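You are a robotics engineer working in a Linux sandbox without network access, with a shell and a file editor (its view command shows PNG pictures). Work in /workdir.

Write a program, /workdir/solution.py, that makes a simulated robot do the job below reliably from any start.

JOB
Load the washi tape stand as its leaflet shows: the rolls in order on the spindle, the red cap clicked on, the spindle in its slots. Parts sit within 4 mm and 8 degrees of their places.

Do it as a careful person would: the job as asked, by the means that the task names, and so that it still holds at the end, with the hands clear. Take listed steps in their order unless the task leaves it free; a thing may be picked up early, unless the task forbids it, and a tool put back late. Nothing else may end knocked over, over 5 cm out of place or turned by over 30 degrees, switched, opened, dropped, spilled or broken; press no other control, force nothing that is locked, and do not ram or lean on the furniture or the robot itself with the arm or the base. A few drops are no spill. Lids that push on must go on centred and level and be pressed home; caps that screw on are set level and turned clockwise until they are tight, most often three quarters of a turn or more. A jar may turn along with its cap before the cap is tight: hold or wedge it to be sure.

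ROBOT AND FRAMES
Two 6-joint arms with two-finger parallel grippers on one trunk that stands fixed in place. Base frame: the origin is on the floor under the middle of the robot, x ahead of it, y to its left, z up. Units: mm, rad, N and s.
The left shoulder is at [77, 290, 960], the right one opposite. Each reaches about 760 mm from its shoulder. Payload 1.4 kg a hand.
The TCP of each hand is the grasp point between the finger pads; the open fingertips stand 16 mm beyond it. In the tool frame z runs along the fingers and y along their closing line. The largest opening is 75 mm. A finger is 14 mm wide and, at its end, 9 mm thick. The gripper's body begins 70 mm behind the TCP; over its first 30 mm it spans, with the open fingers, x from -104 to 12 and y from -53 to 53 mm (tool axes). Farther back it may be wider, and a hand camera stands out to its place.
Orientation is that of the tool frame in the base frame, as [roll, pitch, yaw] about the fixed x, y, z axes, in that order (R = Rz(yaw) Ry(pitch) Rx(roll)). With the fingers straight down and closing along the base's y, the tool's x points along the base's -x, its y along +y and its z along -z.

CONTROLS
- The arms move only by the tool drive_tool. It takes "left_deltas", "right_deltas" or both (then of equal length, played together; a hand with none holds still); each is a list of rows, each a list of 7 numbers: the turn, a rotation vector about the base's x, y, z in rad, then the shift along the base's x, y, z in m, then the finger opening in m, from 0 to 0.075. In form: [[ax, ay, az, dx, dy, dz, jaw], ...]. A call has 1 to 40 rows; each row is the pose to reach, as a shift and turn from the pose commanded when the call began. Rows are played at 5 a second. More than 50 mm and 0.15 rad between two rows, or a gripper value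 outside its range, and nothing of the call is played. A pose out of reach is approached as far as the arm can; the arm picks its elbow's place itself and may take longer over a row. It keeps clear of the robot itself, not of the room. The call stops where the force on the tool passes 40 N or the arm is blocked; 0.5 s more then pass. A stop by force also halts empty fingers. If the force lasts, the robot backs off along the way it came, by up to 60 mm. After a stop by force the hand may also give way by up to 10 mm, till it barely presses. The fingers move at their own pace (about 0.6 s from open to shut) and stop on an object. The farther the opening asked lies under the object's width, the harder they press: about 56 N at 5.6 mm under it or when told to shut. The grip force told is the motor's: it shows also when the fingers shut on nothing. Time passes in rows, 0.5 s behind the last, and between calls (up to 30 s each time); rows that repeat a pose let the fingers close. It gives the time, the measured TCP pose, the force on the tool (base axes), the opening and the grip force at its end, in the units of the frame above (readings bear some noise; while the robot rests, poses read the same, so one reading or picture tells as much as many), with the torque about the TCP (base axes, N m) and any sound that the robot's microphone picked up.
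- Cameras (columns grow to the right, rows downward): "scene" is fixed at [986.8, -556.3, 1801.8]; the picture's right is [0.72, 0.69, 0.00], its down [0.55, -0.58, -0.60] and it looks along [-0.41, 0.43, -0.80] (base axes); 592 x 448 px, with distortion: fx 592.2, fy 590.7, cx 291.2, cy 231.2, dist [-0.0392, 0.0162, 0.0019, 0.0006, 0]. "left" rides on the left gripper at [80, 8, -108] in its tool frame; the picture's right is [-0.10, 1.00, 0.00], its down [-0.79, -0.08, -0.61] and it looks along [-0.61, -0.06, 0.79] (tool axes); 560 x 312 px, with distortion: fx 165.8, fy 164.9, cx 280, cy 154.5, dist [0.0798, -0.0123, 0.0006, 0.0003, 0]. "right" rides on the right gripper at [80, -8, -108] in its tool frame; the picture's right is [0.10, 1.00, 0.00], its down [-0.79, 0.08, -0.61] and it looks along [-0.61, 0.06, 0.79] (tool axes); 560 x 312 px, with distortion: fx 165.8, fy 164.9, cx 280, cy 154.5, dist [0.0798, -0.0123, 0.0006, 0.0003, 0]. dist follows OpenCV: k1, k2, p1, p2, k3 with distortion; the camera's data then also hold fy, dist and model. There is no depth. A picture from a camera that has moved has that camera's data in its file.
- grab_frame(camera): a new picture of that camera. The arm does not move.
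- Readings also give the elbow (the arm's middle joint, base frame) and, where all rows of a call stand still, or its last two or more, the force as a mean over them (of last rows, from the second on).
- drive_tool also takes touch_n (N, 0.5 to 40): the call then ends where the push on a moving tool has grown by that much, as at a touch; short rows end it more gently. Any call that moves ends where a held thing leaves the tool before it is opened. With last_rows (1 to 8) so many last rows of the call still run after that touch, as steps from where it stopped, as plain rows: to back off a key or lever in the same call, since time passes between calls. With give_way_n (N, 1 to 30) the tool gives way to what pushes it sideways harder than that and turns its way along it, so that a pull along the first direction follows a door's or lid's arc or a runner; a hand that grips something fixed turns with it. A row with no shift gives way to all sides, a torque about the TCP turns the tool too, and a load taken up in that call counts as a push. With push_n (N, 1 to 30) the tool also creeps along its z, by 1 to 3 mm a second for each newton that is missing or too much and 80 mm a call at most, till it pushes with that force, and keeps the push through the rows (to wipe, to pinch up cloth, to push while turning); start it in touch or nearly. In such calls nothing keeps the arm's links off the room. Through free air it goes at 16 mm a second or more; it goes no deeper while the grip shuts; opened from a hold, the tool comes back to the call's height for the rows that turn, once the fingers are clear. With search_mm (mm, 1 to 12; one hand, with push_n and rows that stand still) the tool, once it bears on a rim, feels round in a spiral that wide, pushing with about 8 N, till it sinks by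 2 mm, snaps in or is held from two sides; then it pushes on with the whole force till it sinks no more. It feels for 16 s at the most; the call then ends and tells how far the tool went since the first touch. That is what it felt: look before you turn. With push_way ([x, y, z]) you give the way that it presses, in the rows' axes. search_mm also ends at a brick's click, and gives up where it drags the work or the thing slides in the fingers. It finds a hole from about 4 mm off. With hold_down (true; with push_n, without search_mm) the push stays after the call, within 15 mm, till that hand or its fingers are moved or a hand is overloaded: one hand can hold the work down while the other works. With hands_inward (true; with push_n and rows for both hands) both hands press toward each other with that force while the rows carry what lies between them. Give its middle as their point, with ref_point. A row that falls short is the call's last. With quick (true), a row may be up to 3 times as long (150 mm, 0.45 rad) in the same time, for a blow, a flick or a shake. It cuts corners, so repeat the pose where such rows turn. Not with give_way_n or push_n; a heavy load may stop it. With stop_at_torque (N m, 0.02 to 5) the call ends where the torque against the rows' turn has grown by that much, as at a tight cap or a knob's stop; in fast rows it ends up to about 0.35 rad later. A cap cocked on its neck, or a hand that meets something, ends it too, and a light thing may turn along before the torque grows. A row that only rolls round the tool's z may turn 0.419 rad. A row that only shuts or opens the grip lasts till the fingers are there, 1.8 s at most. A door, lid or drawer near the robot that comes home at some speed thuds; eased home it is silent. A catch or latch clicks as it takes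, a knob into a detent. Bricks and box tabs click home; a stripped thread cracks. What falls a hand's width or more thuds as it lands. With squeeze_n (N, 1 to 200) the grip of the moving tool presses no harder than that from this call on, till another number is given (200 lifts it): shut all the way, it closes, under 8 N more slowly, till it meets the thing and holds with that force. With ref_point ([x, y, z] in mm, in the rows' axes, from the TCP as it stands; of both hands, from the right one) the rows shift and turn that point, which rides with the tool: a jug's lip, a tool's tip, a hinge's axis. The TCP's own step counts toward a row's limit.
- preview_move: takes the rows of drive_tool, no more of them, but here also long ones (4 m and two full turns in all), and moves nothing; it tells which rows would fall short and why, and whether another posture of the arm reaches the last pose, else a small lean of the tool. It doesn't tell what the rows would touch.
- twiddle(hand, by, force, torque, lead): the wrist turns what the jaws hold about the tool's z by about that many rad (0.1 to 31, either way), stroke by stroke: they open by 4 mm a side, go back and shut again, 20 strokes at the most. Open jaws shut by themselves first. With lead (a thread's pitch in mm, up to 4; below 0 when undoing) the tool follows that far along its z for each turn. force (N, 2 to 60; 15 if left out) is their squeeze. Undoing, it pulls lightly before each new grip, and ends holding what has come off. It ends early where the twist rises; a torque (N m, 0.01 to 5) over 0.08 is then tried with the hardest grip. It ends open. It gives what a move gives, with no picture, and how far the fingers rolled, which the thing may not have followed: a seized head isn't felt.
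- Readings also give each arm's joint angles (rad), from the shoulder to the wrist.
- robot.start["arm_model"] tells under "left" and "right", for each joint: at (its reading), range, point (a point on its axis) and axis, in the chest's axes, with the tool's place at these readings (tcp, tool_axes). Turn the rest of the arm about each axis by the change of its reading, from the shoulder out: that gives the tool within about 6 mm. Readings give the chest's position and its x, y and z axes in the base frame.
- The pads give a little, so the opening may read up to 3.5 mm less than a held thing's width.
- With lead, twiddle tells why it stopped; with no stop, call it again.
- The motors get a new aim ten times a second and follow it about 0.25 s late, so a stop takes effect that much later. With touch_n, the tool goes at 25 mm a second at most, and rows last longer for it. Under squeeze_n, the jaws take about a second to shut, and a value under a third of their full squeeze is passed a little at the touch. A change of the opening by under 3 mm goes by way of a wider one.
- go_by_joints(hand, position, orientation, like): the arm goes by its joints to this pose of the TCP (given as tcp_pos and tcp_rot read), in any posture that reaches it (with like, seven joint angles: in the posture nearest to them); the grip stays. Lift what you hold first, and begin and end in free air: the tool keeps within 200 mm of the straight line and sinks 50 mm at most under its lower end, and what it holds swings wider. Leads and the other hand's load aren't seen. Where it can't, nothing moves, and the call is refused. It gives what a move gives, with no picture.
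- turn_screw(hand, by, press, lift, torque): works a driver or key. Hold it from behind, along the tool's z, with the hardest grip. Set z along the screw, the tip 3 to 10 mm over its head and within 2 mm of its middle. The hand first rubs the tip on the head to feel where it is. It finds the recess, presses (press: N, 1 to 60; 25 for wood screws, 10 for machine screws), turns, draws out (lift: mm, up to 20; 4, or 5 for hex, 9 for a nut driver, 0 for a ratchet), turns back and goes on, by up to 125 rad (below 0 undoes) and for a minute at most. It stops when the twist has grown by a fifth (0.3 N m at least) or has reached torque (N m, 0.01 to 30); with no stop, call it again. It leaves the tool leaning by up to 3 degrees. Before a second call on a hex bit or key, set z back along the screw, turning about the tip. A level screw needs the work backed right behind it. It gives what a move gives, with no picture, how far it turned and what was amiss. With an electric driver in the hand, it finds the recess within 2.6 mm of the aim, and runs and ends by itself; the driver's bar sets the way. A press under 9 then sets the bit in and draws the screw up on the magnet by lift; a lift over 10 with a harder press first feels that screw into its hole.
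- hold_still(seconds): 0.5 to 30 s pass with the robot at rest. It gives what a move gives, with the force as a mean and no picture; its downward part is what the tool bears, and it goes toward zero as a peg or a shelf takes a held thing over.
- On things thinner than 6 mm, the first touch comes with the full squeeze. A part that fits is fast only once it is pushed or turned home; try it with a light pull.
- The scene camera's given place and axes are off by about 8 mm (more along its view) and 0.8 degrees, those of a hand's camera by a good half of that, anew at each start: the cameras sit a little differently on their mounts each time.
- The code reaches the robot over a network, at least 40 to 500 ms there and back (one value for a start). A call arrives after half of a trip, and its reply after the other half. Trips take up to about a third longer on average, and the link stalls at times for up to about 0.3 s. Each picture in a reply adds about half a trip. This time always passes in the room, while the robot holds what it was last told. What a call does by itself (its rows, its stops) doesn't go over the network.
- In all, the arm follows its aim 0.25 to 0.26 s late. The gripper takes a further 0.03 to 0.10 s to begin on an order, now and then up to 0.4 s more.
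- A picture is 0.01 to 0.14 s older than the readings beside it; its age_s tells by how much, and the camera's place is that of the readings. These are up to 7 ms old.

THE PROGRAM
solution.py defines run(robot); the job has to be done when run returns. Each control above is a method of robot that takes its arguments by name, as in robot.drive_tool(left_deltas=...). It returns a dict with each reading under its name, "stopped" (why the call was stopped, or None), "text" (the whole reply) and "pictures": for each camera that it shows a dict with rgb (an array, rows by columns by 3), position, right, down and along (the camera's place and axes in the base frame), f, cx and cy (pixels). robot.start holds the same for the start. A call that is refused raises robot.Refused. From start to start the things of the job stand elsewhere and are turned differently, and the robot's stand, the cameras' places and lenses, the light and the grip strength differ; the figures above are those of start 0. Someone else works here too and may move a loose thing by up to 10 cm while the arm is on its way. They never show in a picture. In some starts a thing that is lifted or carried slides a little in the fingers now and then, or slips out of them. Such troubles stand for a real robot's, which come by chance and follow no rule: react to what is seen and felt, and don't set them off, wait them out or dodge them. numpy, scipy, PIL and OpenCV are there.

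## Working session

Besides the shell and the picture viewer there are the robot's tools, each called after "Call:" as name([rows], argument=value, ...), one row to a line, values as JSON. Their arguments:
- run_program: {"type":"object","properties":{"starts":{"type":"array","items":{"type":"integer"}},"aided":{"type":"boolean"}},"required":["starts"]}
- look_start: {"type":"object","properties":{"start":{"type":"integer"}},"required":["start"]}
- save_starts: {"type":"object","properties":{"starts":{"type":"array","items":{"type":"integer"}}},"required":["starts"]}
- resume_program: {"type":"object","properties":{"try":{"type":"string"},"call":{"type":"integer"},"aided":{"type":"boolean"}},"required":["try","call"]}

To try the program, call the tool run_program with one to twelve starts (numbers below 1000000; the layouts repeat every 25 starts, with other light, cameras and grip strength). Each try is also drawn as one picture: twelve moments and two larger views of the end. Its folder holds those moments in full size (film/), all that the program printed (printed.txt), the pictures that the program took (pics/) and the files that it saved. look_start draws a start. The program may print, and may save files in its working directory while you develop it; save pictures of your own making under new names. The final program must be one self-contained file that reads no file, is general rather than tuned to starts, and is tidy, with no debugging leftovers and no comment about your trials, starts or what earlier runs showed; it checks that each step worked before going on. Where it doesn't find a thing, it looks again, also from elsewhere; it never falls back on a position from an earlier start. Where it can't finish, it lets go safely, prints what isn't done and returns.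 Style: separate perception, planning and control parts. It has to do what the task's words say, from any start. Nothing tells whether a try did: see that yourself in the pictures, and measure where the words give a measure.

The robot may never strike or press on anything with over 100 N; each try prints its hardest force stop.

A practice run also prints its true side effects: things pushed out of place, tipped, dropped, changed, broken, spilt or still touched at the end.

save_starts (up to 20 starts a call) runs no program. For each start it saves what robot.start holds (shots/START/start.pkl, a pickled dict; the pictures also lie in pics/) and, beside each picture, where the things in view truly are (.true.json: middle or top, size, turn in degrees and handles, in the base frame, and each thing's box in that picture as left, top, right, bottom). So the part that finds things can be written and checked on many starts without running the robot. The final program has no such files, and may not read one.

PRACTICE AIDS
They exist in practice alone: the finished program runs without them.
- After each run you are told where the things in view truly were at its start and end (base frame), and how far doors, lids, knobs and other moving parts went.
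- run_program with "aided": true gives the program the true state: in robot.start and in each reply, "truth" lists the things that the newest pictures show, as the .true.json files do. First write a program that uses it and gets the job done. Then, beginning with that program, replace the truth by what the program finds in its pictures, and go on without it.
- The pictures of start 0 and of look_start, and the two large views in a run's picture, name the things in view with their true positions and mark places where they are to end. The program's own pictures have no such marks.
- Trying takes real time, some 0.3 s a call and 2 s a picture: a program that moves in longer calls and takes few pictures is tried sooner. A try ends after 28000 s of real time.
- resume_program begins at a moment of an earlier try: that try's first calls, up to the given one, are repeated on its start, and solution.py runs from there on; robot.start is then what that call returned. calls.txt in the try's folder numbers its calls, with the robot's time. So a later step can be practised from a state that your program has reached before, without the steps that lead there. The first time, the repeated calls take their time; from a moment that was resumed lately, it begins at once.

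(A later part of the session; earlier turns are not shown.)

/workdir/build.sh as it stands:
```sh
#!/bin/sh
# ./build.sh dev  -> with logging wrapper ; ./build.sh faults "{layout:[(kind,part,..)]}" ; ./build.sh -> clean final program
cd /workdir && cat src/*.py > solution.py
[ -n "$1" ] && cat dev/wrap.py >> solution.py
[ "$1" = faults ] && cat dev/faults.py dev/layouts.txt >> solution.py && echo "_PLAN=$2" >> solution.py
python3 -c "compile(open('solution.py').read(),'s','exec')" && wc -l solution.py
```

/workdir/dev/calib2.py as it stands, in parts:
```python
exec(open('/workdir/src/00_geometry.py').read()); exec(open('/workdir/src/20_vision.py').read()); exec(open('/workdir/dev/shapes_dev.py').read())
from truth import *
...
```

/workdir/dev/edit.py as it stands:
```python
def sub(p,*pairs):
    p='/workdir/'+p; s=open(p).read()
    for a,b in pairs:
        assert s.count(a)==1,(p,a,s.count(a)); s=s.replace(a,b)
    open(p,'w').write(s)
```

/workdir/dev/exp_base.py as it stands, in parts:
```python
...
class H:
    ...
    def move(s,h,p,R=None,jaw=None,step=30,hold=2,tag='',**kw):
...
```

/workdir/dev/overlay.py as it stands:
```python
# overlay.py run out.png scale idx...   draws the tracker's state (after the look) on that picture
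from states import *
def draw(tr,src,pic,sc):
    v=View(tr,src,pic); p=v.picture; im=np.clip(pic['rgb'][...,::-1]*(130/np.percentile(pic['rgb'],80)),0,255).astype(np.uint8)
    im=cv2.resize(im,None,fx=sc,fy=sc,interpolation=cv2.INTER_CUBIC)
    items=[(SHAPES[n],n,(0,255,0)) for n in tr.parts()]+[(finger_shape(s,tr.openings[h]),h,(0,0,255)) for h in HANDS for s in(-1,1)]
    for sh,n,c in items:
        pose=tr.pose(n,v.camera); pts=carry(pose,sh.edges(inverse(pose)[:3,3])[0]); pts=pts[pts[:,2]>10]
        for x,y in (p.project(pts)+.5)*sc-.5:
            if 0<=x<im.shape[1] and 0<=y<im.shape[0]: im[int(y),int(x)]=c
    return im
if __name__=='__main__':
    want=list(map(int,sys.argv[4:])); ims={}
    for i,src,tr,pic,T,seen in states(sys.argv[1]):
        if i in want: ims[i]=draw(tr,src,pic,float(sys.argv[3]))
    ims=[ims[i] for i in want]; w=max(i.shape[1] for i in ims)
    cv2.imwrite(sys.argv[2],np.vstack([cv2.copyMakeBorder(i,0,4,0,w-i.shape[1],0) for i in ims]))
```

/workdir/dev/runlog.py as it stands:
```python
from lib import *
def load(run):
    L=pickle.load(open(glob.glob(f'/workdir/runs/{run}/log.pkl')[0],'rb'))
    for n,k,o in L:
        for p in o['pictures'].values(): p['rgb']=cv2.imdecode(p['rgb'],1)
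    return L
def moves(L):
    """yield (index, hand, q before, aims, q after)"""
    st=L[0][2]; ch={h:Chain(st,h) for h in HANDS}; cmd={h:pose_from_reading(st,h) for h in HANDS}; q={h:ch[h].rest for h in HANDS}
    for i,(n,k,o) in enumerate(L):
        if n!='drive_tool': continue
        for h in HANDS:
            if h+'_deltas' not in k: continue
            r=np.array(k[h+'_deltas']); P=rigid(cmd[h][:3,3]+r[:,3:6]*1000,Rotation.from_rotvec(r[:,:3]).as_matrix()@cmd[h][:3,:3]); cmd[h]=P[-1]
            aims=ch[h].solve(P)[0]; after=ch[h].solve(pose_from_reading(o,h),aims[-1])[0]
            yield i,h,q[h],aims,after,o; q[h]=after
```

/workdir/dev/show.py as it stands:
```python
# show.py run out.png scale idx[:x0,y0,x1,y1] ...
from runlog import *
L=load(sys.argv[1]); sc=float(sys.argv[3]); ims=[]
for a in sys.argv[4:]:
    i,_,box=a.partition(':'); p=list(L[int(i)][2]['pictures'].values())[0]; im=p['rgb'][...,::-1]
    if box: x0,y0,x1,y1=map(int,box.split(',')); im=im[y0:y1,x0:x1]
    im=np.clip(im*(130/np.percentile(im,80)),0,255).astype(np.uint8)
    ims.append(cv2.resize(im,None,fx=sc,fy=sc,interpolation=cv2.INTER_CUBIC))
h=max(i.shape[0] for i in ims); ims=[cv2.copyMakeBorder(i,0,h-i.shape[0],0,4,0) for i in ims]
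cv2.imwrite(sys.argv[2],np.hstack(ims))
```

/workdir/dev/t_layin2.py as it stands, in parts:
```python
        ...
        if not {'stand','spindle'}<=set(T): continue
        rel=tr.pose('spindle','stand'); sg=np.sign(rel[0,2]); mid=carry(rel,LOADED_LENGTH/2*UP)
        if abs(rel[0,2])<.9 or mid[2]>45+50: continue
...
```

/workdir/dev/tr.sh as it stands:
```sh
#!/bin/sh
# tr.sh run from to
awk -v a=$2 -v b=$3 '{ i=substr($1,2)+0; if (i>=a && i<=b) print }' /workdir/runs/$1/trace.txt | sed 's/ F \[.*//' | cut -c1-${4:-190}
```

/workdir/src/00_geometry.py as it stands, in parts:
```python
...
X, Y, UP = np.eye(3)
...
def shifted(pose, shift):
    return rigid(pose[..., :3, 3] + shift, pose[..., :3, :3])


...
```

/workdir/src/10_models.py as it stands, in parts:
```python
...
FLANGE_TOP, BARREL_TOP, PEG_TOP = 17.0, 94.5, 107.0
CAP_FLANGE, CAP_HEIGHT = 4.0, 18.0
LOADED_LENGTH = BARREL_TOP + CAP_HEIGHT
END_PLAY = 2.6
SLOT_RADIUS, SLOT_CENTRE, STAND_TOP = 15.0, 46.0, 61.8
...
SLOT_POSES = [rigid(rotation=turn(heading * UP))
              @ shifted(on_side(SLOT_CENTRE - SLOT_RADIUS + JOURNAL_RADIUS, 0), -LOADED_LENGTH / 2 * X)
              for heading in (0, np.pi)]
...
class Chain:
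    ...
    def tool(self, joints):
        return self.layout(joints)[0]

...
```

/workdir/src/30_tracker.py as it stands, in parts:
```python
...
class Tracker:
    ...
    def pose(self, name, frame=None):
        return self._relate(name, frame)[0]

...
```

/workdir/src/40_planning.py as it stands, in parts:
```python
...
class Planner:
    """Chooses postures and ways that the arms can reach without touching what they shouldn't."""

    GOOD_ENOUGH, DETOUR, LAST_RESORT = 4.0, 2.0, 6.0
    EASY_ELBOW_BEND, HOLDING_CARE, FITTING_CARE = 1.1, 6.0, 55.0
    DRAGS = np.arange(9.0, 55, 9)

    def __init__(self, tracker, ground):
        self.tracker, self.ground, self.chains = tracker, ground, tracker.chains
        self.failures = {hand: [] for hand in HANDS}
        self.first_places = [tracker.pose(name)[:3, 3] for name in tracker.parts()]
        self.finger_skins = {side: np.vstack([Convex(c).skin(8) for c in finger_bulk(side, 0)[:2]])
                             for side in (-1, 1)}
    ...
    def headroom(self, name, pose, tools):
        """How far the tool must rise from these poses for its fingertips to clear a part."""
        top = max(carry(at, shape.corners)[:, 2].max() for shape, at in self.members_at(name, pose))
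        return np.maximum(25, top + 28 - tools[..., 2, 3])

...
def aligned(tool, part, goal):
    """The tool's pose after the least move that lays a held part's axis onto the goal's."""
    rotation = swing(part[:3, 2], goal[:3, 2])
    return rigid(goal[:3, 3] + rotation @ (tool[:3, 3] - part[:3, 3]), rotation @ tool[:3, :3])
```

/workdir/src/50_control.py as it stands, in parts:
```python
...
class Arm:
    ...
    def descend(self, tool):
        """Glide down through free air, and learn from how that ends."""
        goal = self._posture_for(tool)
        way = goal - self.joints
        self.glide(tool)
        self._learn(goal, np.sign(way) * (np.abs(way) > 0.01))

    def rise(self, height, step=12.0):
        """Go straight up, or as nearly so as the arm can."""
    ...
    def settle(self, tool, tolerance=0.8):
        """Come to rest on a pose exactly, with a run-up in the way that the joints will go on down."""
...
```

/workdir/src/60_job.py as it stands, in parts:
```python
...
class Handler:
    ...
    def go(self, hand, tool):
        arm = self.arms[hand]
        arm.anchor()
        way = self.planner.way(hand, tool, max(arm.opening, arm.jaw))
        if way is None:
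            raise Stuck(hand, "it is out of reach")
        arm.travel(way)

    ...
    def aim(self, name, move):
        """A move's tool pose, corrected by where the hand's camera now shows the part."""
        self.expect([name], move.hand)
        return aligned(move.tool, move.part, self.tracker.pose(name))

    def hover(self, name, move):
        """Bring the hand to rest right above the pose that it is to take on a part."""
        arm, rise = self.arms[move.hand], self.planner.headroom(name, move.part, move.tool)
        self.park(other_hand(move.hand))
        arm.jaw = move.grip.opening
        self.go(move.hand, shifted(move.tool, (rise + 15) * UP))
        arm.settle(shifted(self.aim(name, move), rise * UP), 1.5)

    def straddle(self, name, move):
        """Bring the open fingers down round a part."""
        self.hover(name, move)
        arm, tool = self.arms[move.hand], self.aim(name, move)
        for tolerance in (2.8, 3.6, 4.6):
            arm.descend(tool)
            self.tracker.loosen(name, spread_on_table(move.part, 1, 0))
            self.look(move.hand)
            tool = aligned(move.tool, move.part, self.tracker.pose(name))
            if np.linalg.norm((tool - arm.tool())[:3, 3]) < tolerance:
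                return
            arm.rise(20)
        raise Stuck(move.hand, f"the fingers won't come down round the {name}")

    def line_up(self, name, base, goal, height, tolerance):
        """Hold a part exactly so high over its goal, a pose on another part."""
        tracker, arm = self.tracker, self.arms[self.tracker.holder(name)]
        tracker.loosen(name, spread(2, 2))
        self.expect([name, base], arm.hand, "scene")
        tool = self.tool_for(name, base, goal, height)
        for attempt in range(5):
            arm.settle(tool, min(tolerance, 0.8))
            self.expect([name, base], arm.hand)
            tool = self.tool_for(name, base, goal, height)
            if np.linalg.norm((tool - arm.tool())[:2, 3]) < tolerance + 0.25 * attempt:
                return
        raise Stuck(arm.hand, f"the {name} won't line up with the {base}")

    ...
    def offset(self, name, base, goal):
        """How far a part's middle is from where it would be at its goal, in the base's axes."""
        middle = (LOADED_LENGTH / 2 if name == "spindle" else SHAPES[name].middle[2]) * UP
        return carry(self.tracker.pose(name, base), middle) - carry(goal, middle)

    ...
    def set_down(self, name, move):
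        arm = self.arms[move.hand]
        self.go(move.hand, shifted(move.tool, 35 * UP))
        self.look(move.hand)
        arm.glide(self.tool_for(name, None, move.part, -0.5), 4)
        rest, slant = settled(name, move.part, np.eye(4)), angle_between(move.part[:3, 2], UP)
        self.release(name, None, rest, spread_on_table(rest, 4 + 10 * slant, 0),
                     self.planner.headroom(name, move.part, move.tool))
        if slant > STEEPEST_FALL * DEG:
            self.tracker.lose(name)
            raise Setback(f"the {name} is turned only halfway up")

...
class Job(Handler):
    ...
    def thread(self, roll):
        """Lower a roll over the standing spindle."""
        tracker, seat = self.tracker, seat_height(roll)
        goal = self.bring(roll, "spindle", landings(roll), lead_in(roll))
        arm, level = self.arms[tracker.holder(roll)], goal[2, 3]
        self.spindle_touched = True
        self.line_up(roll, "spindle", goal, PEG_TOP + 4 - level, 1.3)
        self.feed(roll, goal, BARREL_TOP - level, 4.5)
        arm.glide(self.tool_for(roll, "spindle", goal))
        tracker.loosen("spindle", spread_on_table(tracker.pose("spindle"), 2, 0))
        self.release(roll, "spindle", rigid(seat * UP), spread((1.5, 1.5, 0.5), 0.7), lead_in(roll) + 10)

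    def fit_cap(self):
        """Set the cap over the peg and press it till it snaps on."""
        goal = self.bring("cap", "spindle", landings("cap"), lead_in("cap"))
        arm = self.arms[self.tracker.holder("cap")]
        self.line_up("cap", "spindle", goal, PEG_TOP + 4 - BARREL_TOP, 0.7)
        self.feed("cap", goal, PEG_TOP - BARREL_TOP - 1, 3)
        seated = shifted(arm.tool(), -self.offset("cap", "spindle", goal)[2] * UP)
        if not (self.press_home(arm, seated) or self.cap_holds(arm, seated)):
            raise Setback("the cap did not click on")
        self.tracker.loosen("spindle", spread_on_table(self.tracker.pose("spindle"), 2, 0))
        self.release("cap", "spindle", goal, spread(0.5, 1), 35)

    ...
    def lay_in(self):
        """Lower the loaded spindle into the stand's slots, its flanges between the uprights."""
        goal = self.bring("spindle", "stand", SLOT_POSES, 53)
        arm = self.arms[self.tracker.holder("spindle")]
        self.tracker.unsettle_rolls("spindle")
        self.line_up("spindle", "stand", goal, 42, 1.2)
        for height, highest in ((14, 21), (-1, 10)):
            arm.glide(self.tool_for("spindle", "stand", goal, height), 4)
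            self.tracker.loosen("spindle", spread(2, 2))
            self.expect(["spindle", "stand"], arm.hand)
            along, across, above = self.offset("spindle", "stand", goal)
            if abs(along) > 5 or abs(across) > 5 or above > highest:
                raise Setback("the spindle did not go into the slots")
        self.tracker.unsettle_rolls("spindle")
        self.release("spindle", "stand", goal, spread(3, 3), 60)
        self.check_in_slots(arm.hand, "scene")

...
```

```bash
cd /workdir && cat > /tmp/e8.py <<'EOF'
import sys; sys.path.insert(0,'/workdir/dev')
from edit import sub
sub('src/10_models.py',
('''LOADED_LENGTH = BARREL_TOP + CAP_HEIGHT
''','''BETWEEN_FLANGES = 55.7
'''),
('''-LOADED_LENGTH / 2 * X)''','''-BETWEEN_FLANGES * X)'''))
sub('src/60_job.py',
('''(LOADED_LENGTH / 2 if name''','''(BETWEEN_FLANGES if name'''),
('''        """Hold a part exactly so high over its goal, a pose on another part."""
''','''        """Hold a part so high over its goal, a pose on another part, to within a tolerance
        along that part's x and y."""
'''),
('''            arm.settle(tool, min(tolerance, 0.8))
''','''            arm.settle(tool, min(*tolerance, 0.8))
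'''),
('''            if np.linalg.norm((tool - arm.tool())[:2, 3]) < tolerance + 0.25 * attempt:
''','''            miss = (tool - arm.tool())[:3, 3] @ tracker.pose(base)[:3, :2]
            if np.linalg.norm(miss / (np.array(tolerance) + 0.25 * attempt)) < 1:
'''),
('''PEG_TOP + 4 - level, 1.3)''','''PEG_TOP + 4 - level, (1.3, 1.3))'''),
('''PEG_TOP + 4 - BARREL_TOP, 0.7)''','''PEG_TOP + 4 - BARREL_TOP, (0.7, 0.7))'''),
('''goal, 42, 1.2)''','''goal, 38, (0.7, 2.0))'''))
sub('src/40_planning.py',('1.1, 6.0, 55.0','1.1, 10.0, 55.0'))
EOF
python3 /tmp/e8.py; grep -n LOADED src/*.py dev/faults.py dev/wrap.py; sed -i 's/LOADED_LENGTH\/2/56.25/' dev/t_layin2.py; grep "SURVEY\|SETBACK\|PLAN" runs/028_start120/trace.txt | cut -c1-170
```

```text
[0] SURVEY st(575, -115, 760) sp(342, -26, 783) ca(556, 95, 738) ye(519, -234, 737) te(701, -53, 742) pi(454, -16, 737) bl(396, -90, 739) lost 
[0] PLAN yellow pick 0.3 right 28 [ 520. -235.  730.] [ 520. -235.  730.] 
[11] PLAN yellow deliver 0.0 right 28 [ 523. -235.  755.] [342. -29. 765.] 
[12] SETBACK the right arm did not get there: stopped in row 10 (right hand): the held thing left the tool; the commanded pose is now the measured one
[16] SURVEY st(576, -114, 761) sp(341, -29, 783) ca(554, 95, 738) ye(533, -233, 737) te(701, -50, 742) pi(454, -18, 737) bl(398, -93, 739) lost 
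[16] PLAN yellow pick 0.3 right 28 [ 533. -234.  730.] [ 533. -234.  730.] 
[26] PLAN yellow deliver 0.0 right 29 [ 534. -233.  753.] [342. -29. 765.] 
[37] SETBACK the yellow did not go over the spindle
[42] SURVEY st(577, -114, 761) sp(343, -29, 783) ca(555, 95, 738) te(702, -49, 742) pi(455, -17, 737) bl(399, -92, 740) lost 
[42] PLAN yellow deliver 0.4 right 29 [350. -22. 860.] [343. -29. 765.] 
[59] PLAN teal drag 7.3 left 33 [703. -49. 730.] [703. -49. 730.] (array([-47.,  26.,   0.]), array([-0.3, -0.8, -0.5]))
[70] PLAN teal pick 4.6 left 46 [653. -22. 730.] [653. -22. 730.] 
[81] PLAN teal deliver 0.0 left 46 [656. -22. 766.] [342. -27. 764.] 
[98] PLAN pink pick 0.7 left 20 [454. -15. 730.] [454. -15. 730.] 
[109] PLAN pink deliver 0.7 left 21 [457. -17. 761.] [341. -27. 790.] 
[110] SETBACK the left arm did not get there: stopped in row 11 (left hand): the held thing left the tool; the commanded pose is now the measured one
[114] SURVEY st(576, -111, 761) sp(341, -27, 783) ca(553, 98, 738) pi(463, -20, 737) bl(397, -90, 740) lost 
[114] PLAN pink pick 0.9 right 12 [463. -21. 730.] [463. -21. 730.] 
[127] PLAN pink deliver 0.4 right 13 [460. -22. 753.] [341. -27. 790.] 
[141] PLAN blue pick 0.7 right 5 [398. -91. 730.] [398. -91. 730.] 
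[150] PLAN blue deliver 0.7 right 6 [396. -91. 756.] [341. -27. 805.] 
[164] PLAN cap pick 0.1 left 20 [553.  98. 730.] [553.  98. 730.] 
[176] PLAN cap deliver 0.1 left 22 [554.  96. 756.] [343. -28. 825.] 
[195] SETBACK the cap did not go over the spindle
[200] SURVEY st(576, -111, 761) sp(341, -26, 783) lost 
[200] PLAN cap deliver 0.4 left 22 [353. -38. 869.] [343. -27. 825.] 
[214] PLAN spindle pick 0.5 right -40 [341. -27. 730.] [341. -27. 730.] 
[224] PLAN spindle deliver 0.1 right -41 [343. -27. 754.] [614. -69. 775.] 
```

```bash
cd /workdir && dev/tr.sh 028_start120 26 38 200 | sed 's/look \(left \|right\|scene\) .*| /look \1 /'; dev/tr.sh 028_start120 176 197 200 | sed 's/look \(left \|right\|scene\) .*| /look \1 /'; echo; grep -B12 "SETBACK" runs/028_start104/trace.txt | sed 's/ F \[.*//' | cut -c1-150; echo;  grep -B12 -A7 "SETBACK" runs/028_start111/trace.txt | sed 's/ F \[.*//' | cut -c1-170
```

```text
[26]   look right yellow-spindle [ 192.4 -203.5  -22.7] tilt 0 grip 29 [ 8.  0. 19.] TRUE [ 192. -203.  -22.] tilt 0/0
[26] PLAN yellow deliver 0.0 right 29 [ 534. -233.  753.] [342. -29. 765.] 
[27]   travel right 3 [339. -31. 900.] miss [-0.9  0.1  2.4] [ 0.2 -0.1 -0.1]
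[29]   look right yellow-spindle [ -2.6   0.1 103.1] tilt 0 grip 29 [ 8.  0. 19.] TRUE [ -1.   1. 103.] tilt 0/0
[29]   look scene yellow-spindle [ -2.    0.6 102.5] tilt 0 grip 28 [ 8.  0. 19.] TRUE [ -1.   1. 103.] tilt 0/0
[32]   settle miss [-0.9 -0.5 -2.2] [-0.1  0.1  0. ]
[33]   look right yellow-spindle [-1.1 -1.7 62.9] tilt 1 grip 29 [ 8.  0. 19.] TRUE [ 0. -1. 63.] tilt 0/0
[34]   settle miss [-0.2  0.5 -0.4] [ 0.  -0.1  0. ]
[35]   look right yellow-spindle [-0.3  0.2 64.7] tilt 0 grip 29 [ 8. -0. 19.] TRUE [ 1.  1. 65.] tilt 0/0
[36]   glide miss [4.6 5.3 7.1] [ 0.8 -0.7 -0. ]
[37]   look right yellow-spindle [ 4.6  5.  50.5] tilt 1 grip 29 [ 8. -0. 19.] TRUE [ 4.  4. 50.] tilt 2/3
[37] SETBACK the yellow did not go over the spindle
[176]   look left  cap-spindle [211.4 123.8 -19.2] tilt 2 grip 22 [ 8. -0. 26.] TRUE [213. 120. -18.] tilt 0/0
[176] PLAN cap deliver 0.1 left 22 [554.  96. 756.] [343. -28. 825.] 
[177]   travel left 3 [344. -28. 887.] miss [ 2.3 -1.5  0.9] [-0.3 -0.  -0.3]
[179]   look left  cap-spindle [ 3.9 -1.2 82.1] tilt 0 grip 22 [10. -0. 28.] TRUE [ 4. -2. 83.] tilt 1/0
[179]   look scene cap-spindle [ 3.9 -1.1 82.3] tilt 0 grip 22 [10. -0. 28.] TRUE [ 4. -2. 83.] tilt 1/0
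[182]   settle miss [ 0.  -1.7 -0.8] [-0.  -0.  -0.1]
[183]   look left  cap-spindle [ 0.9 -1.9 65.7] tilt 0 grip 22 [10. -0. 28.] TRUE [ 1. -2. 66.] tilt 1/0
[186]   settle miss [-1.1  1.3 -0.5] [-0.   0.1 -0. ]
[187]   look left  cap-spindle [-0.6  0.9 66.2] tilt 1 grip 22 [10. -0. 28.] TRUE [ 0.  1. 67.] tilt 1/0
[190]   settle miss [-1.1  1.3  0.3] [ 0.1  0.1 -0.2]
[191]   look left  cap-spindle [-0.6  1.5 66.6] tilt 1 grip 22 [10. -0. 28.] TRUE [ 0.  1. 67.] tilt 1/0
[192]   settle miss [ 0.1 -0.1 -0.3] [0.1 0.  0.2]
[193]   look left  cap-spindle [ 0.6  0.1 66.1] tilt 1 grip 22 [10. -0. 28.] TRUE [ 1.  0. 67.] tilt 1/0
[194]   glide miss [ 5.  -5.   6.3] [-1.  -1.   0.1]
[195]   look left  cap-spindle [ 4.8 -4.8 62.1] tilt 1 grip 22 [10. -0. 28.] TRUE [ 4. -4. 63.] tilt 3/3
[195] SETBACK the cap did not go over the spindle
[197]   glide miss [ 4.6 -5.3 10.3] [-1.5 -1.3 -0. ]

[110]   look right st94 ca98
[112]   settle miss [-1.2 -0.8 -0.3] [ 0.1 -0.1 -0.2]
[113]   look right st94 ca96
[114]   glide miss [-0.  -0.6 -2.7] [-0.3  0.  -0.2]
[115]   look right st80 ca94
[116]   glide miss [0.7 1.8 3.5] [ 0.3 -0.2  0.1]
[117]   glide miss [1.  2.  2.3] [ 0.4 -0.2 -0.1]
[118]   look right st73 ca95
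[119]   glide miss [ 1.9  1.5 -0.7] [ 0.1 -0.1 -0. ]
[120]   glide miss [2.1 3.4 5. ] [ 0.6 -0.5  0. ]
[121]   look right st72 ca95
[122]   glide miss [0.2 1.  2.6] [ 0.2 -0.2  0. ]
[122] SETBACK the right arm did not get there: the fingers won't come down round the cap

[0] SURVEY st(501, 24, 761) sp(513, -103, 783) ca(392, 57, 738) ye(681, 54, 737) te(577, -160, 742) pi(329, 118, 737) bl(534, 165, 739) lost 
[0] PLAN yellow pick 3.3 left 50 [681.  55. 730.] [681.  55. 730.] 
[1]   travel right 2 [ 241. -313. 1018.] miss [0.8 2.1 3.5] [ 0.1 -0.5  0. ]
[2]   travel left 2 [672.  58. 787.] miss [-2.7  0.9 -1.7] [ 0.3  0.5 -0.2]
[3]   retry left []
[3]   look left  ye0!1.0 te97!0.1
[3]   find yellow False [681.  55. 730.] tilt 0
[4]   look scene st92 sp98 ca98 ye0!0.8 te98 pi98 bl96
[4]   find yellow False [681.  55. 730.] tilt 0
[4] SETBACK the yellow is not where it should be
[6]   glide miss [ 0.3  0.7 -2.8] [0.  0.1 0. ]
[9]   look scene st92 sp98 ca98 ye0!0.9 te98 pi98 bl97
[9]   retry left []
[9]   look left  ye0!1.0 te92!0.1
[9]   look right st87 sp93 ye0!1.0 te78 pi76 bl69
[9]   find yellow False [683.  56. 730.] tilt 0
[9] SURVEY st(503, 25, 761) sp(515, -102, 783) ca(394, 58, 738) te(579, -159, 742) pi(331, 118, 737) bl(535, 166, 739) lost {'yellow'}
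```

```bash
cd /workdir && grep "SURVEY\|SETBACK\|PLAN\|find" runs/028_start111/trace.txt | cut -c1-170 | sed -n 5,22p; cd dev; python3 show.py 028_start111 /tmp/o.png 1.2 3 7
```

```text
[4] SETBACK the yellow is not where it should be
[9]   find yellow False [683.  56. 730.] tilt 0
[9] SURVEY st(503, 25, 761) sp(515, -102, 783) ca(394, 58, 738) te(579, -159, 742) pi(331, 118, 737) bl(535, 166, 739) lost {'yellow'}
[13]   find yellow True [611. 122. 730.] tilt 0
[13] SURVEY st(501, 26, 760) sp(514, -101, 783) ca(392, 58, 738) ye(611, 121, 737) te(578, -158, 742) pi(330, 119, 737) bl(534, 167, 739) lost 
[13] PLAN yellow pick 0.9 left 41 [611. 122. 730.] [611. 122. 730.] 
[24] PLAN yellow deliver 0.0 left 41 [607. 126. 752.] [512. -99. 757.] 
[38] PLAN teal pick 0.1 right 20 [ 576. -155.  730.] [ 576. -155.  730.] 
[50] PLAN teal deliver 0.0 right 21 [ 581. -148.  752.] [521. -91. 764.] 
[74] PLAN pink pick 0.6 right 20 [332. 127. 730.] [332. 127. 730.] 
[85] PLAN pink deliver 0.1 right 21 [331. 126. 754.] [520. -91. 789.] 
[98] PLAN blue pick 1.3 left 41 [536. 179. 730.] [536. 179. 730.] 
[110] PLAN blue deliver 0.4 left 40 [537. 177. 752.] [522. -90. 804.] 
[128] PLAN cap pick 0.1 right 20 [396.  68. 730.] [396.  68. 730.] 
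[140] PLAN cap deliver 0.1 right 20 [396.  68. 755.] [522. -90. 824.] 
[162] PLAN spindle pick 0.8 right -40 [521. -90. 730.] [521. -90. 730.] 
[173] PLAN spindle deliver 0.0 right -41 [517. -91. 753.] [539.  83. 775.] 
```

View /tmp/o.png

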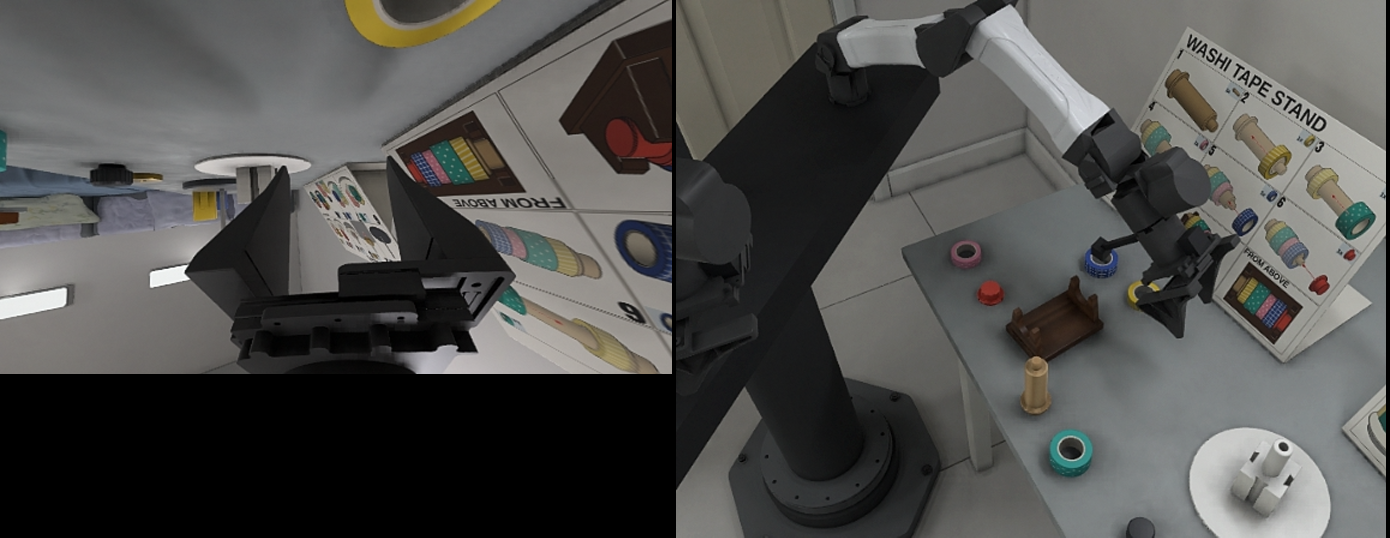

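```bash
cd /workdir && cat > /tmp/e9.py <<'EOF'
import sys; sys.path.insert(0,'/workdir/dev')
from edit import sub
sub('src/60_job.py',
('''        self.hover(name, move)
        arm, tool = self.arms[move.hand], self.aim(name, move)
        for tolerance in (2.8, 3.6, 4.6):
            arm.descend(tool)
''','''        arm = self.arms[move.hand]
        for tolerance in (3.0, 3.8, 4.6):
            self.hover(name, move)
            arm.descend(self.aim(name, move))
'''),
('''            arm.rise(20)
''','''            arm.rise(self.planner.headroom(name, move.part, move.tool))
'''),
('''        self.go(move.hand, shifted(move.tool, (rise + 15) * UP))
''','''        tool = aligned(move.tool, move.part, self.tracker.pose(name))
        self.go(move.hand, shifted(tool, (rise + 15) * UP))
'''))
EOF
python3 /tmp/e9.py; ./build.sh dev
```

```text
2437 solution.py
```

Call:
run_program(starts=[105,100,101,103,107,108,110,112,115,116,117,118], aided=true)

```text
start 105: the program ran to its end; ended at 419 s after 174 calls; force stops 0; side effects: none; picture: runs/029_start105/film.png
truly, at the start (base frame, mm): tape stand middle [464.0, 260.0, 761.0], turned 147.0 degrees; tape spindle middle [495.0, -61.0, 783.0], turned -127.0 degrees; yellow washi tape roll middle [475.0, 43.0, 737.0], turned 77.0 degrees; teal washi tape roll middle [564.0, 11.0, 742.0], turned -162.0 degrees; pink washi tape roll middle [675.0, 63.0, 737.0], turned 100.0 degrees; blue washi tape roll middle [565.0, 143.0, 740.0], turned -109.0 degrees; spindle cap middle [393.0, 17.0, 739.0], turned -104.0 degrees; tape stand leaflet middle [708.0, 295.0, 863.0], turned -50.0 degrees
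truly, at the end (base frame, mm): tape stand middle [464.0, 260.0, 761.0], turned 147.0 degrees; tape spindle middle [466.0, 259.0, 776.0], turned 57.0 degrees; yellow washi tape roll middle [489.0, 244.0, 775.0], turned -123.0 degrees; teal washi tape roll middle [472.0, 255.0, 775.0], turned -123.0 degrees; pink washi tape roll middle [454.0, 267.0, 775.0], turned -123.0 degrees; blue washi tape roll middle [440.0, 276.0, 775.0], turned 57.0 degrees; spindle cap middle [424.0, 287.0, 776.0], turned 57.0 degrees
Setback: the teal moved
Done: the rolls and the cap are on the spindle, and it lies in the stand.
calls 175 pics 69 real 763 cpu 102 t 418.2

start 100: the program ran to its end; ended at 465 s after 196 calls; force stops 0; side effects: none; picture: runs/029_start100/film.png
truly, at the start (base frame, mm): tape stand middle [509.0, -90.0, 761.0], turned 178.0 degrees; tape spindle middle [476.0, 54.0, 783.0], turned 178.0 degrees; yellow washi tape roll middle [597.0, 11.0, 737.0], turned -17.0 degrees; teal washi tape roll middle [689.0, -110.0, 742.0], turned 11.0 degrees; pink washi tape roll middle [342.0, 104.0, 737.0], turned -126.0 degrees; blue washi tape roll middle [374.0, -152.0, 740.0], turned 57.0 degrees; spindle cap middle [367.0, -20.0, 739.0], turned 53.0 degrees; tape stand leaflet middle [588.0, 284.0, 863.0], turned -11.0 degrees
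truly, at the end (base frame, mm): tape stand middle [509.0, -90.0, 761.0], turned 178.0 degrees; tape spindle middle [513.0, -89.0, 776.0], turned 88.0 degrees; yellow washi tape roll middle [541.0, -90.0, 775.0], turned -92.0 degrees; teal washi tape roll middle [520.0, -89.0, 775.0], turned -91.0 degrees; pink washi tape roll middle [499.0, -89.0, 775.0], turned 88.0 degrees; blue washi tape roll middle [482.0, -89.0, 775.0], turned 88.0 degrees; spindle cap middle [463.0, -88.0, 776.0], turned -91.0 degrees; tape stand leaflet middle [588.0, 284.0, 863.0], turned -11.0 degrees
Setback: the pink moved
Done: the rolls and the cap are on the spindle, and it lies in the stand.
calls 197 pics 72 real 858 cpu 109 t 464.3

start 101: the program ran to its end; ended at 368 s after 171 calls; force stops 0; side effects: none; picture: runs/029_start101/film.png
truly, at the start (base frame, mm): tape stand middle [477.0, -5.0, 761.0], turned 13.0 degrees; tape spindle middle [453.0, 179.0, 783.0], turned 52.0 degrees; yellow washi tape roll middle [531.0, 105.0, 737.0], turned -133.0 degrees; teal washi tape roll middle [553.0, -135.0, 742.0], turned 77.0 degrees; pink washi tape roll middle [622.0, 12.0, 737.0], turned 117.0 degrees; blue washi tape roll middle [391.0, 120.0, 740.0], turned -97.0 degrees; spindle cap middle [417.0, 252.0, 739.0], turned -104.0 degrees; carousel knob middle [636.0, -205.0, 743.0], turned -45.0 degrees; tape stand leaflet middle [750.0, 290.0, 863.0], turned -30.0 degrees
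truly, at the end (base frame, mm): tape stand middle [477.0, -5.0, 761.0], turned 13.0 degrees; tape spindle middle [481.0, -4.0, 776.0], turned 103.0 degrees; yellow washi tape roll middle [508.0, 2.0, 775.0], turned -77.0 degrees; teal washi tape roll middle [487.0, -2.0, 775.0], turned -77.0 degrees; pink washi tape roll middle [467.0, -7.0, 775.0], turned -77.0 degrees; blue washi tape roll middle [450.0, -11.0, 775.0], turned 103.0 degrees; spindle cap middle [432.0, -16.0, 776.0], turned 103.0 degrees
Done: the rolls and the cap are on the spindle, and it lies in the stand.
calls 172 pics 65 real 769 cpu 99 t 367.9

start 103: the program ran to its end; ended at 384 s after 165 calls; force stops 0; side effects: none; picture: runs/029_start103/film.png
truly, at the start (base frame, mm): tape stand middle [525.0, 16.0, 761.0], turned -44.0 degrees; tape spindle middle [502.0, 186.0, 783.0], turned -69.0 degrees; yellow washi tape roll middle [405.0, 209.0, 737.0], turned -1.0 degrees; teal washi tape roll middle [383.0, 42.0, 742.0], turned 175.0 degrees; pink washi tape roll middle [326.0, 107.0, 737.0], turned 78.0 degrees; blue washi tape roll middle [261.0, 186.0, 740.0], turned 77.0 degrees; spindle cap middle [341.0, 260.0, 739.0], turned -136.0 degrees; tape stand leaflet middle [653.0, 333.0, 863.0], turned -45.0 degrees; carousel knob middle [601.0, -170.0, 743.0], turned -45.0 degrees
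truly, at the end (base frame, mm): tape stand middle [525.0, 16.0, 761.0], turned -44.0 degrees; tape spindle middle [527.0, 14.0, 776.0], turned 46.0 degrees; yellow washi tape roll middle [547.0, -5.0, 775.0], turned 46.0 degrees; teal washi tape roll middle [532.0, 10.0, 775.0], turned -134.0 degrees; pink washi tape roll middle [517.0, 24.0, 775.0], turned -134.0 degrees; blue washi tape roll middle [505.0, 36.0, 775.0], turned -134.0 degrees; spindle cap middle [491.0, 49.0, 776.0], turned -137.0 degrees; tape stand leaflet middle [653.0, 333.0, 863.0], turned -45.0 degrees
Done: the rolls and the cap are on the spindle, and it lies in the stand.
calls 166 pics 62 real 801 cpu 107 t 383.2

start 107: the program ran to its end; ended at 385 s after 184 calls; force stops 0; side effects: none; picture: runs/029_start107/film.png
truly, at the start (base frame, mm): tape stand middle [473.0, -34.0, 761.0], turned -90.0 degrees; tape spindle middle [466.0, 112.0, 783.0], turned 179.0 degrees; yellow washi tape roll middle [379.0, -153.0, 737.0], turned 113.0 degrees; teal washi tape roll middle [574.0, -151.0, 742.0], turned 85.0 degrees; pink washi tape roll middle [555.0, 107.0, 737.0], turned -99.0 degrees; blue washi tape roll middle [426.0, 197.0, 740.0], turned -47.0 degrees; spindle cap middle [382.0, 77.0, 739.0], turned 88.0 degrees; carousel knob middle [405.0, -295.0, 743.0], turned -90.0 degrees; bearing ring middle [400.0, -375.0, 734.0], turned -90.0 degrees; carousel turntable middle [565.0, -315.0, 786.0], turned -70.0 degrees; carousel foot middle [480.0, -510.0, 805.0], turned -90.0 degrees
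truly, at the end (base frame, mm): tape stand middle [473.0, -34.0, 761.0], turned -90.0 degrees; tape spindle middle [473.0, -36.0, 776.0], turned 0.0 degrees; yellow washi tape roll middle [473.0, -64.0, 775.0], turned 0.0 degrees; teal washi tape roll middle [473.0, -43.0, 775.0], turned 0.0 degrees; pink washi tape roll middle [473.0, -22.0, 775.0], turned -180.0 degrees; blue washi tape roll middle [473.0, -4.0, 775.0], turned -180.0 degrees; spindle cap middle [472.0, 15.0, 776.0], turned 0.0 degrees; carousel knob middle [405.0, -295.0, 743.0], turned -90.0 degrees; bearing ring middle [400.0, -375.0, 734.0], turned -90.0 degrees; carousel foot middle [480.0, -510.0, 805.0], turned -90.0 degrees; carousel turntable middle [565.0, -315.0, 786.0], turned -70.0 degrees; yellow pen cup middle [420.0, -632.0, 774.0], turned -98.0 degrees
Done: the rolls and the cap are on the spindle, and it lies in the stand.
calls 185 pics 67 real 754 cpu 106 t 384.7

start 108: the program ran to its end; ended at 372 s after 157 calls; force stops 0; side effects: none; picture: runs/029_start108/film.png
truly, at the start (base frame, mm): tape stand middle [513.0, 42.0, 761.0], turned -126.0 degrees; tape spindle middle [340.0, 42.0, 783.0], turned -16.0 degrees; yellow washi tape roll middle [606.0, -2.0, 737.0], turned 164.0 degrees; teal washi tape roll middle [448.0, -109.0, 742.0], turned 150.0 degrees; pink washi tape roll middle [524.0, -149.0, 737.0], turned -144.0 degrees; blue washi tape roll middle [433.0, 126.0, 740.0], turned -179.0 degrees; spindle cap middle [542.0, 181.0, 739.0], turned 26.0 degrees; carousel knob middle [672.0, -311.0, 743.0], turned -45.0 degrees
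truly, at the end (base frame, mm): tape stand middle [513.0, 42.0, 761.0], turned -126.0 degrees; tape spindle middle [515.0, 45.0, 776.0], turned 144.0 degrees; yellow washi tape roll middle [531.0, 68.0, 775.0], turned -36.0 degrees; teal washi tape roll middle [519.0, 51.0, 775.0], turned -36.0 degrees; pink washi tape roll middle [507.0, 34.0, 775.0], turned -36.0 degrees; blue washi tape roll middle [497.0, 20.0, 775.0], turned -36.0 degrees; spindle cap middle [486.0, 4.0, 776.0], turned 144.0 degrees
Done: the rolls and the cap are on the spindle, and it lies in the stand.
calls 158 pics 60 real 776 cpu 103 t 371.8

start 110: the program ran to its end; ended at 340 s after 170 calls; force stops 0; side effects: none; picture: runs/029_start110/film.png
truly, at the start (base frame, mm): tape stand middle [545.0, 152.0, 761.0], turned -43.0 degrees; tape spindle middle [433.0, 55.0, 783.0], turned -180.0 degrees; yellow washi tape roll middle [636.0, 50.0, 737.0], turned -90.0 degrees; teal washi tape roll middle [524.0, 17.0, 742.0], turned -148.0 degrees; pink washi tape roll middle [538.0, -89.0, 737.0], turned -13.0 degrees; blue washi tape roll middle [377.0, 167.0, 740.0], turned -29.0 degrees; spindle cap middle [514.0, 270.0, 739.0], turned -131.0 degrees; tape stand leaflet middle [702.0, 321.0, 863.0], turned -38.0 degrees; carousel knob middle [636.0, -205.0, 743.0], turned -45.0 degrees; bearing ring middle [689.0, -265.0, 734.0], turned -45.0 degrees
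truly, at the end (base frame, mm): tape stand middle [545.0, 152.0, 761.0], turned -43.0 degrees; tape spindle middle [547.0, 150.0, 776.0], turned -133.0 degrees; yellow washi tape roll middle [567.0, 131.0, 775.0], turned 47.0 degrees; teal washi tape roll middle [552.0, 145.0, 775.0], turned -133.0 degrees; pink washi tape roll middle [537.0, 159.0, 775.0], turned 47.0 degrees; blue washi tape roll middle [524.0, 172.0, 775.0], turned 47.0 degrees; spindle cap middle [510.0, 184.0, 776.0], turned -133.0 degrees
Done: the rolls and the cap are on the spindle, and it lies in the stand.
calls 171 pics 66 real 688 cpu 93 t 339.7

start 112: the program ran to its end; ended at 362 s after 162 calls; force stops 0; side effects: none; picture: runs/029_start112/film.png
truly, at the start (base frame, mm): tape stand middle [481.0, -42.0, 761.0], turned -45.0 degrees; tape spindle middle [371.0, 80.0, 783.0], turned 100.0 degrees; yellow washi tape roll middle [645.0, -55.0, 737.0], turned 106.0 degrees; teal washi tape roll middle [586.0, -116.0, 742.0], turned -157.0 degrees; pink washi tape roll middle [522.0, 184.0, 737.0], turned 108.0 degrees; blue washi tape roll middle [567.0, 78.0, 740.0], turned -30.0 degrees; spindle cap middle [444.0, -137.0, 739.0], turned -100.0 degrees; carousel knob middle [636.0, -276.0, 743.0], turned -45.0 degrees; bearing ring middle [689.0, -336.0, 734.0], turned -45.0 degrees
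truly, at the end (base frame, mm): tape stand middle [481.0, -42.0, 761.0], turned -45.0 degrees; tape spindle middle [483.0, -45.0, 776.0], turned 45.0 degrees; yellow washi tape roll middle [503.0, -65.0, 775.0], turned 45.0 degrees; teal washi tape roll middle [489.0, -51.0, 775.0], turned -135.0 degrees; pink washi tape roll middle [474.0, -35.0, 775.0], turned -135.0 degrees; blue washi tape roll middle [461.0, -23.0, 775.0], turned -135.0 degrees; spindle cap middle [448.0, -10.0, 776.0], turned -135.0 degrees
Setback: the pink moved
Done: the rolls and the cap are on the spindle, and it lies in the stand.
calls 163 pics 64 real 738 cpu 97 t 361.7

start 115: the program ran to its end; ended at 539 s after 236 calls; force stops 0; side effects: none; picture: runs/029_start115/film.png
truly, at the start (base frame, mm): tape stand middle [464.0, 35.0, 761.0], turned 110.0 degrees; tape spindle middle [588.0, 113.0, 783.0], turned 54.0 degrees; yellow washi tape roll middle [578.0, -52.0, 737.0], turned -132.0 degrees; teal washi tape roll middle [545.0, -183.0, 742.0], turned 41.0 degrees; pink washi tape roll middle [338.0, 2.0, 737.0], turned -50.0 degrees; blue washi tape roll middle [655.0, -8.0, 740.0], turned -171.0 degrees; spindle cap middle [495.0, 200.0, 739.0], turned -64.0 degrees; carousel knob middle [636.0, -276.0, 743.0], turned -45.0 degrees
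truly, at the end (base frame, mm): tape stand middle [464.0, 35.0, 761.0], turned 110.0 degrees; tape spindle middle [465.0, 32.0, 776.0], turned 19.0 degrees; yellow washi tape roll middle [474.0, 7.0, 775.0], turned -161.0 degrees; teal washi tape roll middle [467.0, 26.0, 775.0], turned 19.0 degrees; pink washi tape roll middle [460.0, 45.0, 775.0], turned 19.0 degrees; blue washi tape roll middle [454.0, 62.0, 775.0], turned -161.0 degrees; spindle cap middle [448.0, 80.0, 776.0], turned 19.0 degrees
Setback: the yellow moved
Done: the rolls and the cap are on the spindle, and it lies in the stand.
calls 237 pics 86 real 966 cpu 140 t 538.1

start 116: the program ran to its end; ended at 383 s after 166 calls; force stops 0; side effects: none; picture: runs/029_start116/film.png
truly, at the start (base frame, mm): tape stand middle [596.0, 31.0, 761.0], turned 178.0 degrees; tape spindle middle [394.0, 75.0, 783.0], turned 89.0 degrees; yellow washi tape roll middle [347.0, -34.0, 737.0], turned -29.0 degrees; teal washi tape roll middle [468.0, -60.0, 742.0], turned 36.0 degrees; pink washi tape roll middle [497.0, 112.0, 737.0], turned 148.0 degrees; blue washi tape roll middle [362.0, 155.0, 740.0], turned 146.0 degrees; spindle cap middle [278.0, 80.0, 739.0], turned -86.0 degrees; carousel knob middle [636.0, -276.0, 743.0], turned -45.0 degrees; tape stand leaflet middle [761.0, 178.0, 863.0], turned -43.0 degrees
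truly, at the end (base frame, mm): tape stand middle [596.0, 31.0, 761.0], turned 178.0 degrees; yellow washi tape roll middle [625.0, 30.0, 775.0], turned -92.0 degrees; teal washi tape roll middle [605.0, 31.0, 775.0], turned 88.0 degrees; pink washi tape roll middle [584.0, 32.0, 775.0], turned 88.0 degrees; blue washi tape roll middle [566.0, 32.0, 775.0], turned 88.0 degrees; spindle cap middle [547.0, 33.0, 776.0], turned -92.0 degrees
Done: the rolls and the cap are on the spindle, and it lies in the stand.
calls 167 pics 63 real 780 cpu 103 t 382.7

start 117: the program ran to its end; ended at 426 s after 171 calls; force stops 0; side effects: none; picture: runs/029_start117/film.png
truly, at the start (base frame, mm): tape stand middle [376.0, 173.0, 761.0], turned 1.0 degrees; tape spindle middle [501.0, -54.0, 783.0], turned -54.0 degrees; yellow washi tape roll middle [358.0, 16.0, 737.0], turned -175.0 degrees; teal washi tape roll middle [300.0, -179.0, 742.0], turned -61.0 degrees; pink washi tape roll middle [432.0, 26.0, 737.0], turned 0.0 degrees; blue washi tape roll middle [391.0, -88.0, 740.0], turned -146.0 degrees; spindle cap middle [495.0, -165.0, 739.0], turned 153.0 degrees; carousel foot middle [380.0, -510.0, 805.0], turned -90.0 degrees; yellow pen cup middle [320.0, -632.0, 774.0], turned -98.0 degrees; bearing ring middle [300.0, -375.0, 734.0], turned -90.0 degrees; teal pen cup middle [489.0, -638.0, 768.0], turned 82.0 degrees; carousel knob middle [305.0, -295.0, 743.0], turned -90.0 degrees; carousel turntable middle [465.0, -315.0, 786.0], turned -70.0 degrees; blue pen cup middle [327.0, -735.0, 762.0], turned 5.0 degrees; red pen cup middle [479.0, -732.0, 780.0], turned -80.0 degrees; carousel leaflet middle [708.0, -510.0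, 863.0], turned -90.0 degrees
truly, at the end (base frame, mm): tape stand middle [376.0, 173.0, 761.0], turned 1.0 degrees; tape spindle middle [378.0, 172.0, 776.0], turned 91.0 degrees; yellow washi tape roll middle [406.0, 173.0, 775.0], turned 91.0 degrees; teal washi tape roll middle [385.0, 173.0, 775.0], turned 91.0 degrees; pink washi tape roll middle [364.0, 172.0, 775.0], turned -89.0 degrees; blue washi tape roll middle [347.0, 172.0, 775.0], turned 91.0 degrees; spindle cap middle [328.0, 172.0, 776.0], turned 91.0 degrees; carousel knob middle [305.0, -295.0, 743.0], turned -90.0 degrees; bearing ring middle [300.0, -375.0, 734.0], turned -90.0 degrees; carousel turntable middle [465.0, -315.0, 786.0], turned -70.0 degrees; carousel foot middle [380.0, -510.0, 805.0], turned -90.0 degrees; yellow pen cup middle [320.0, -632.0, 774.0], turned -98.0 degrees
Setback: the pink moved
Done: the rolls and the cap are on the spindle, and it lies in the stand.
calls 172 pics 66 real 791 cpu 103 t 425.4

start 118: the program ran to its end; ended at 359 s after 156 calls; force stops 0; side effects: none; picture: runs/029_start118/film.png
truly, at the start (base frame, mm): tape stand middle [576.0, 117.0, 761.0], turned -74.0 degrees; tape spindle middle [372.0, 315.0, 783.0], turned -68.0 degrees; yellow washi tape roll middle [558.0, 288.0, 737.0], turned -34.0 degrees; teal washi tape roll middle [571.0, -84.0, 742.0], turned 152.0 degrees; pink washi tape roll middle [475.0, 64.0, 737.0], turned 146.0 degrees; blue washi tape roll middle [503.0, 352.0, 740.0], turned 1.0 degrees; spindle cap middle [449.0, 234.0, 739.0], turned 31.0 degrees
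truly, at the end (base frame, mm): tape stand middle [576.0, 117.0, 761.0], turned -74.0 degrees; tape spindle middle [577.0, 114.0, 776.0], turned 17.0 degrees; yellow washi tape roll middle [585.0, 87.0, 775.0], turned 16.0 degrees; teal washi tape roll middle [579.0, 107.0, 775.0], turned -164.0 degrees; pink washi tape roll middle [573.0, 128.0, 775.0], turned -164.0 degrees; blue washi tape roll middle [569.0, 145.0, 775.0], turned 16.0 degrees; spindle cap middle [563.0, 163.0, 776.0], turned 16.0 degrees
Done: the rolls and the cap are on the spindle, and it lies in the stand.
calls 157 pics 62 real 728 cpu 89 t 357.9
```

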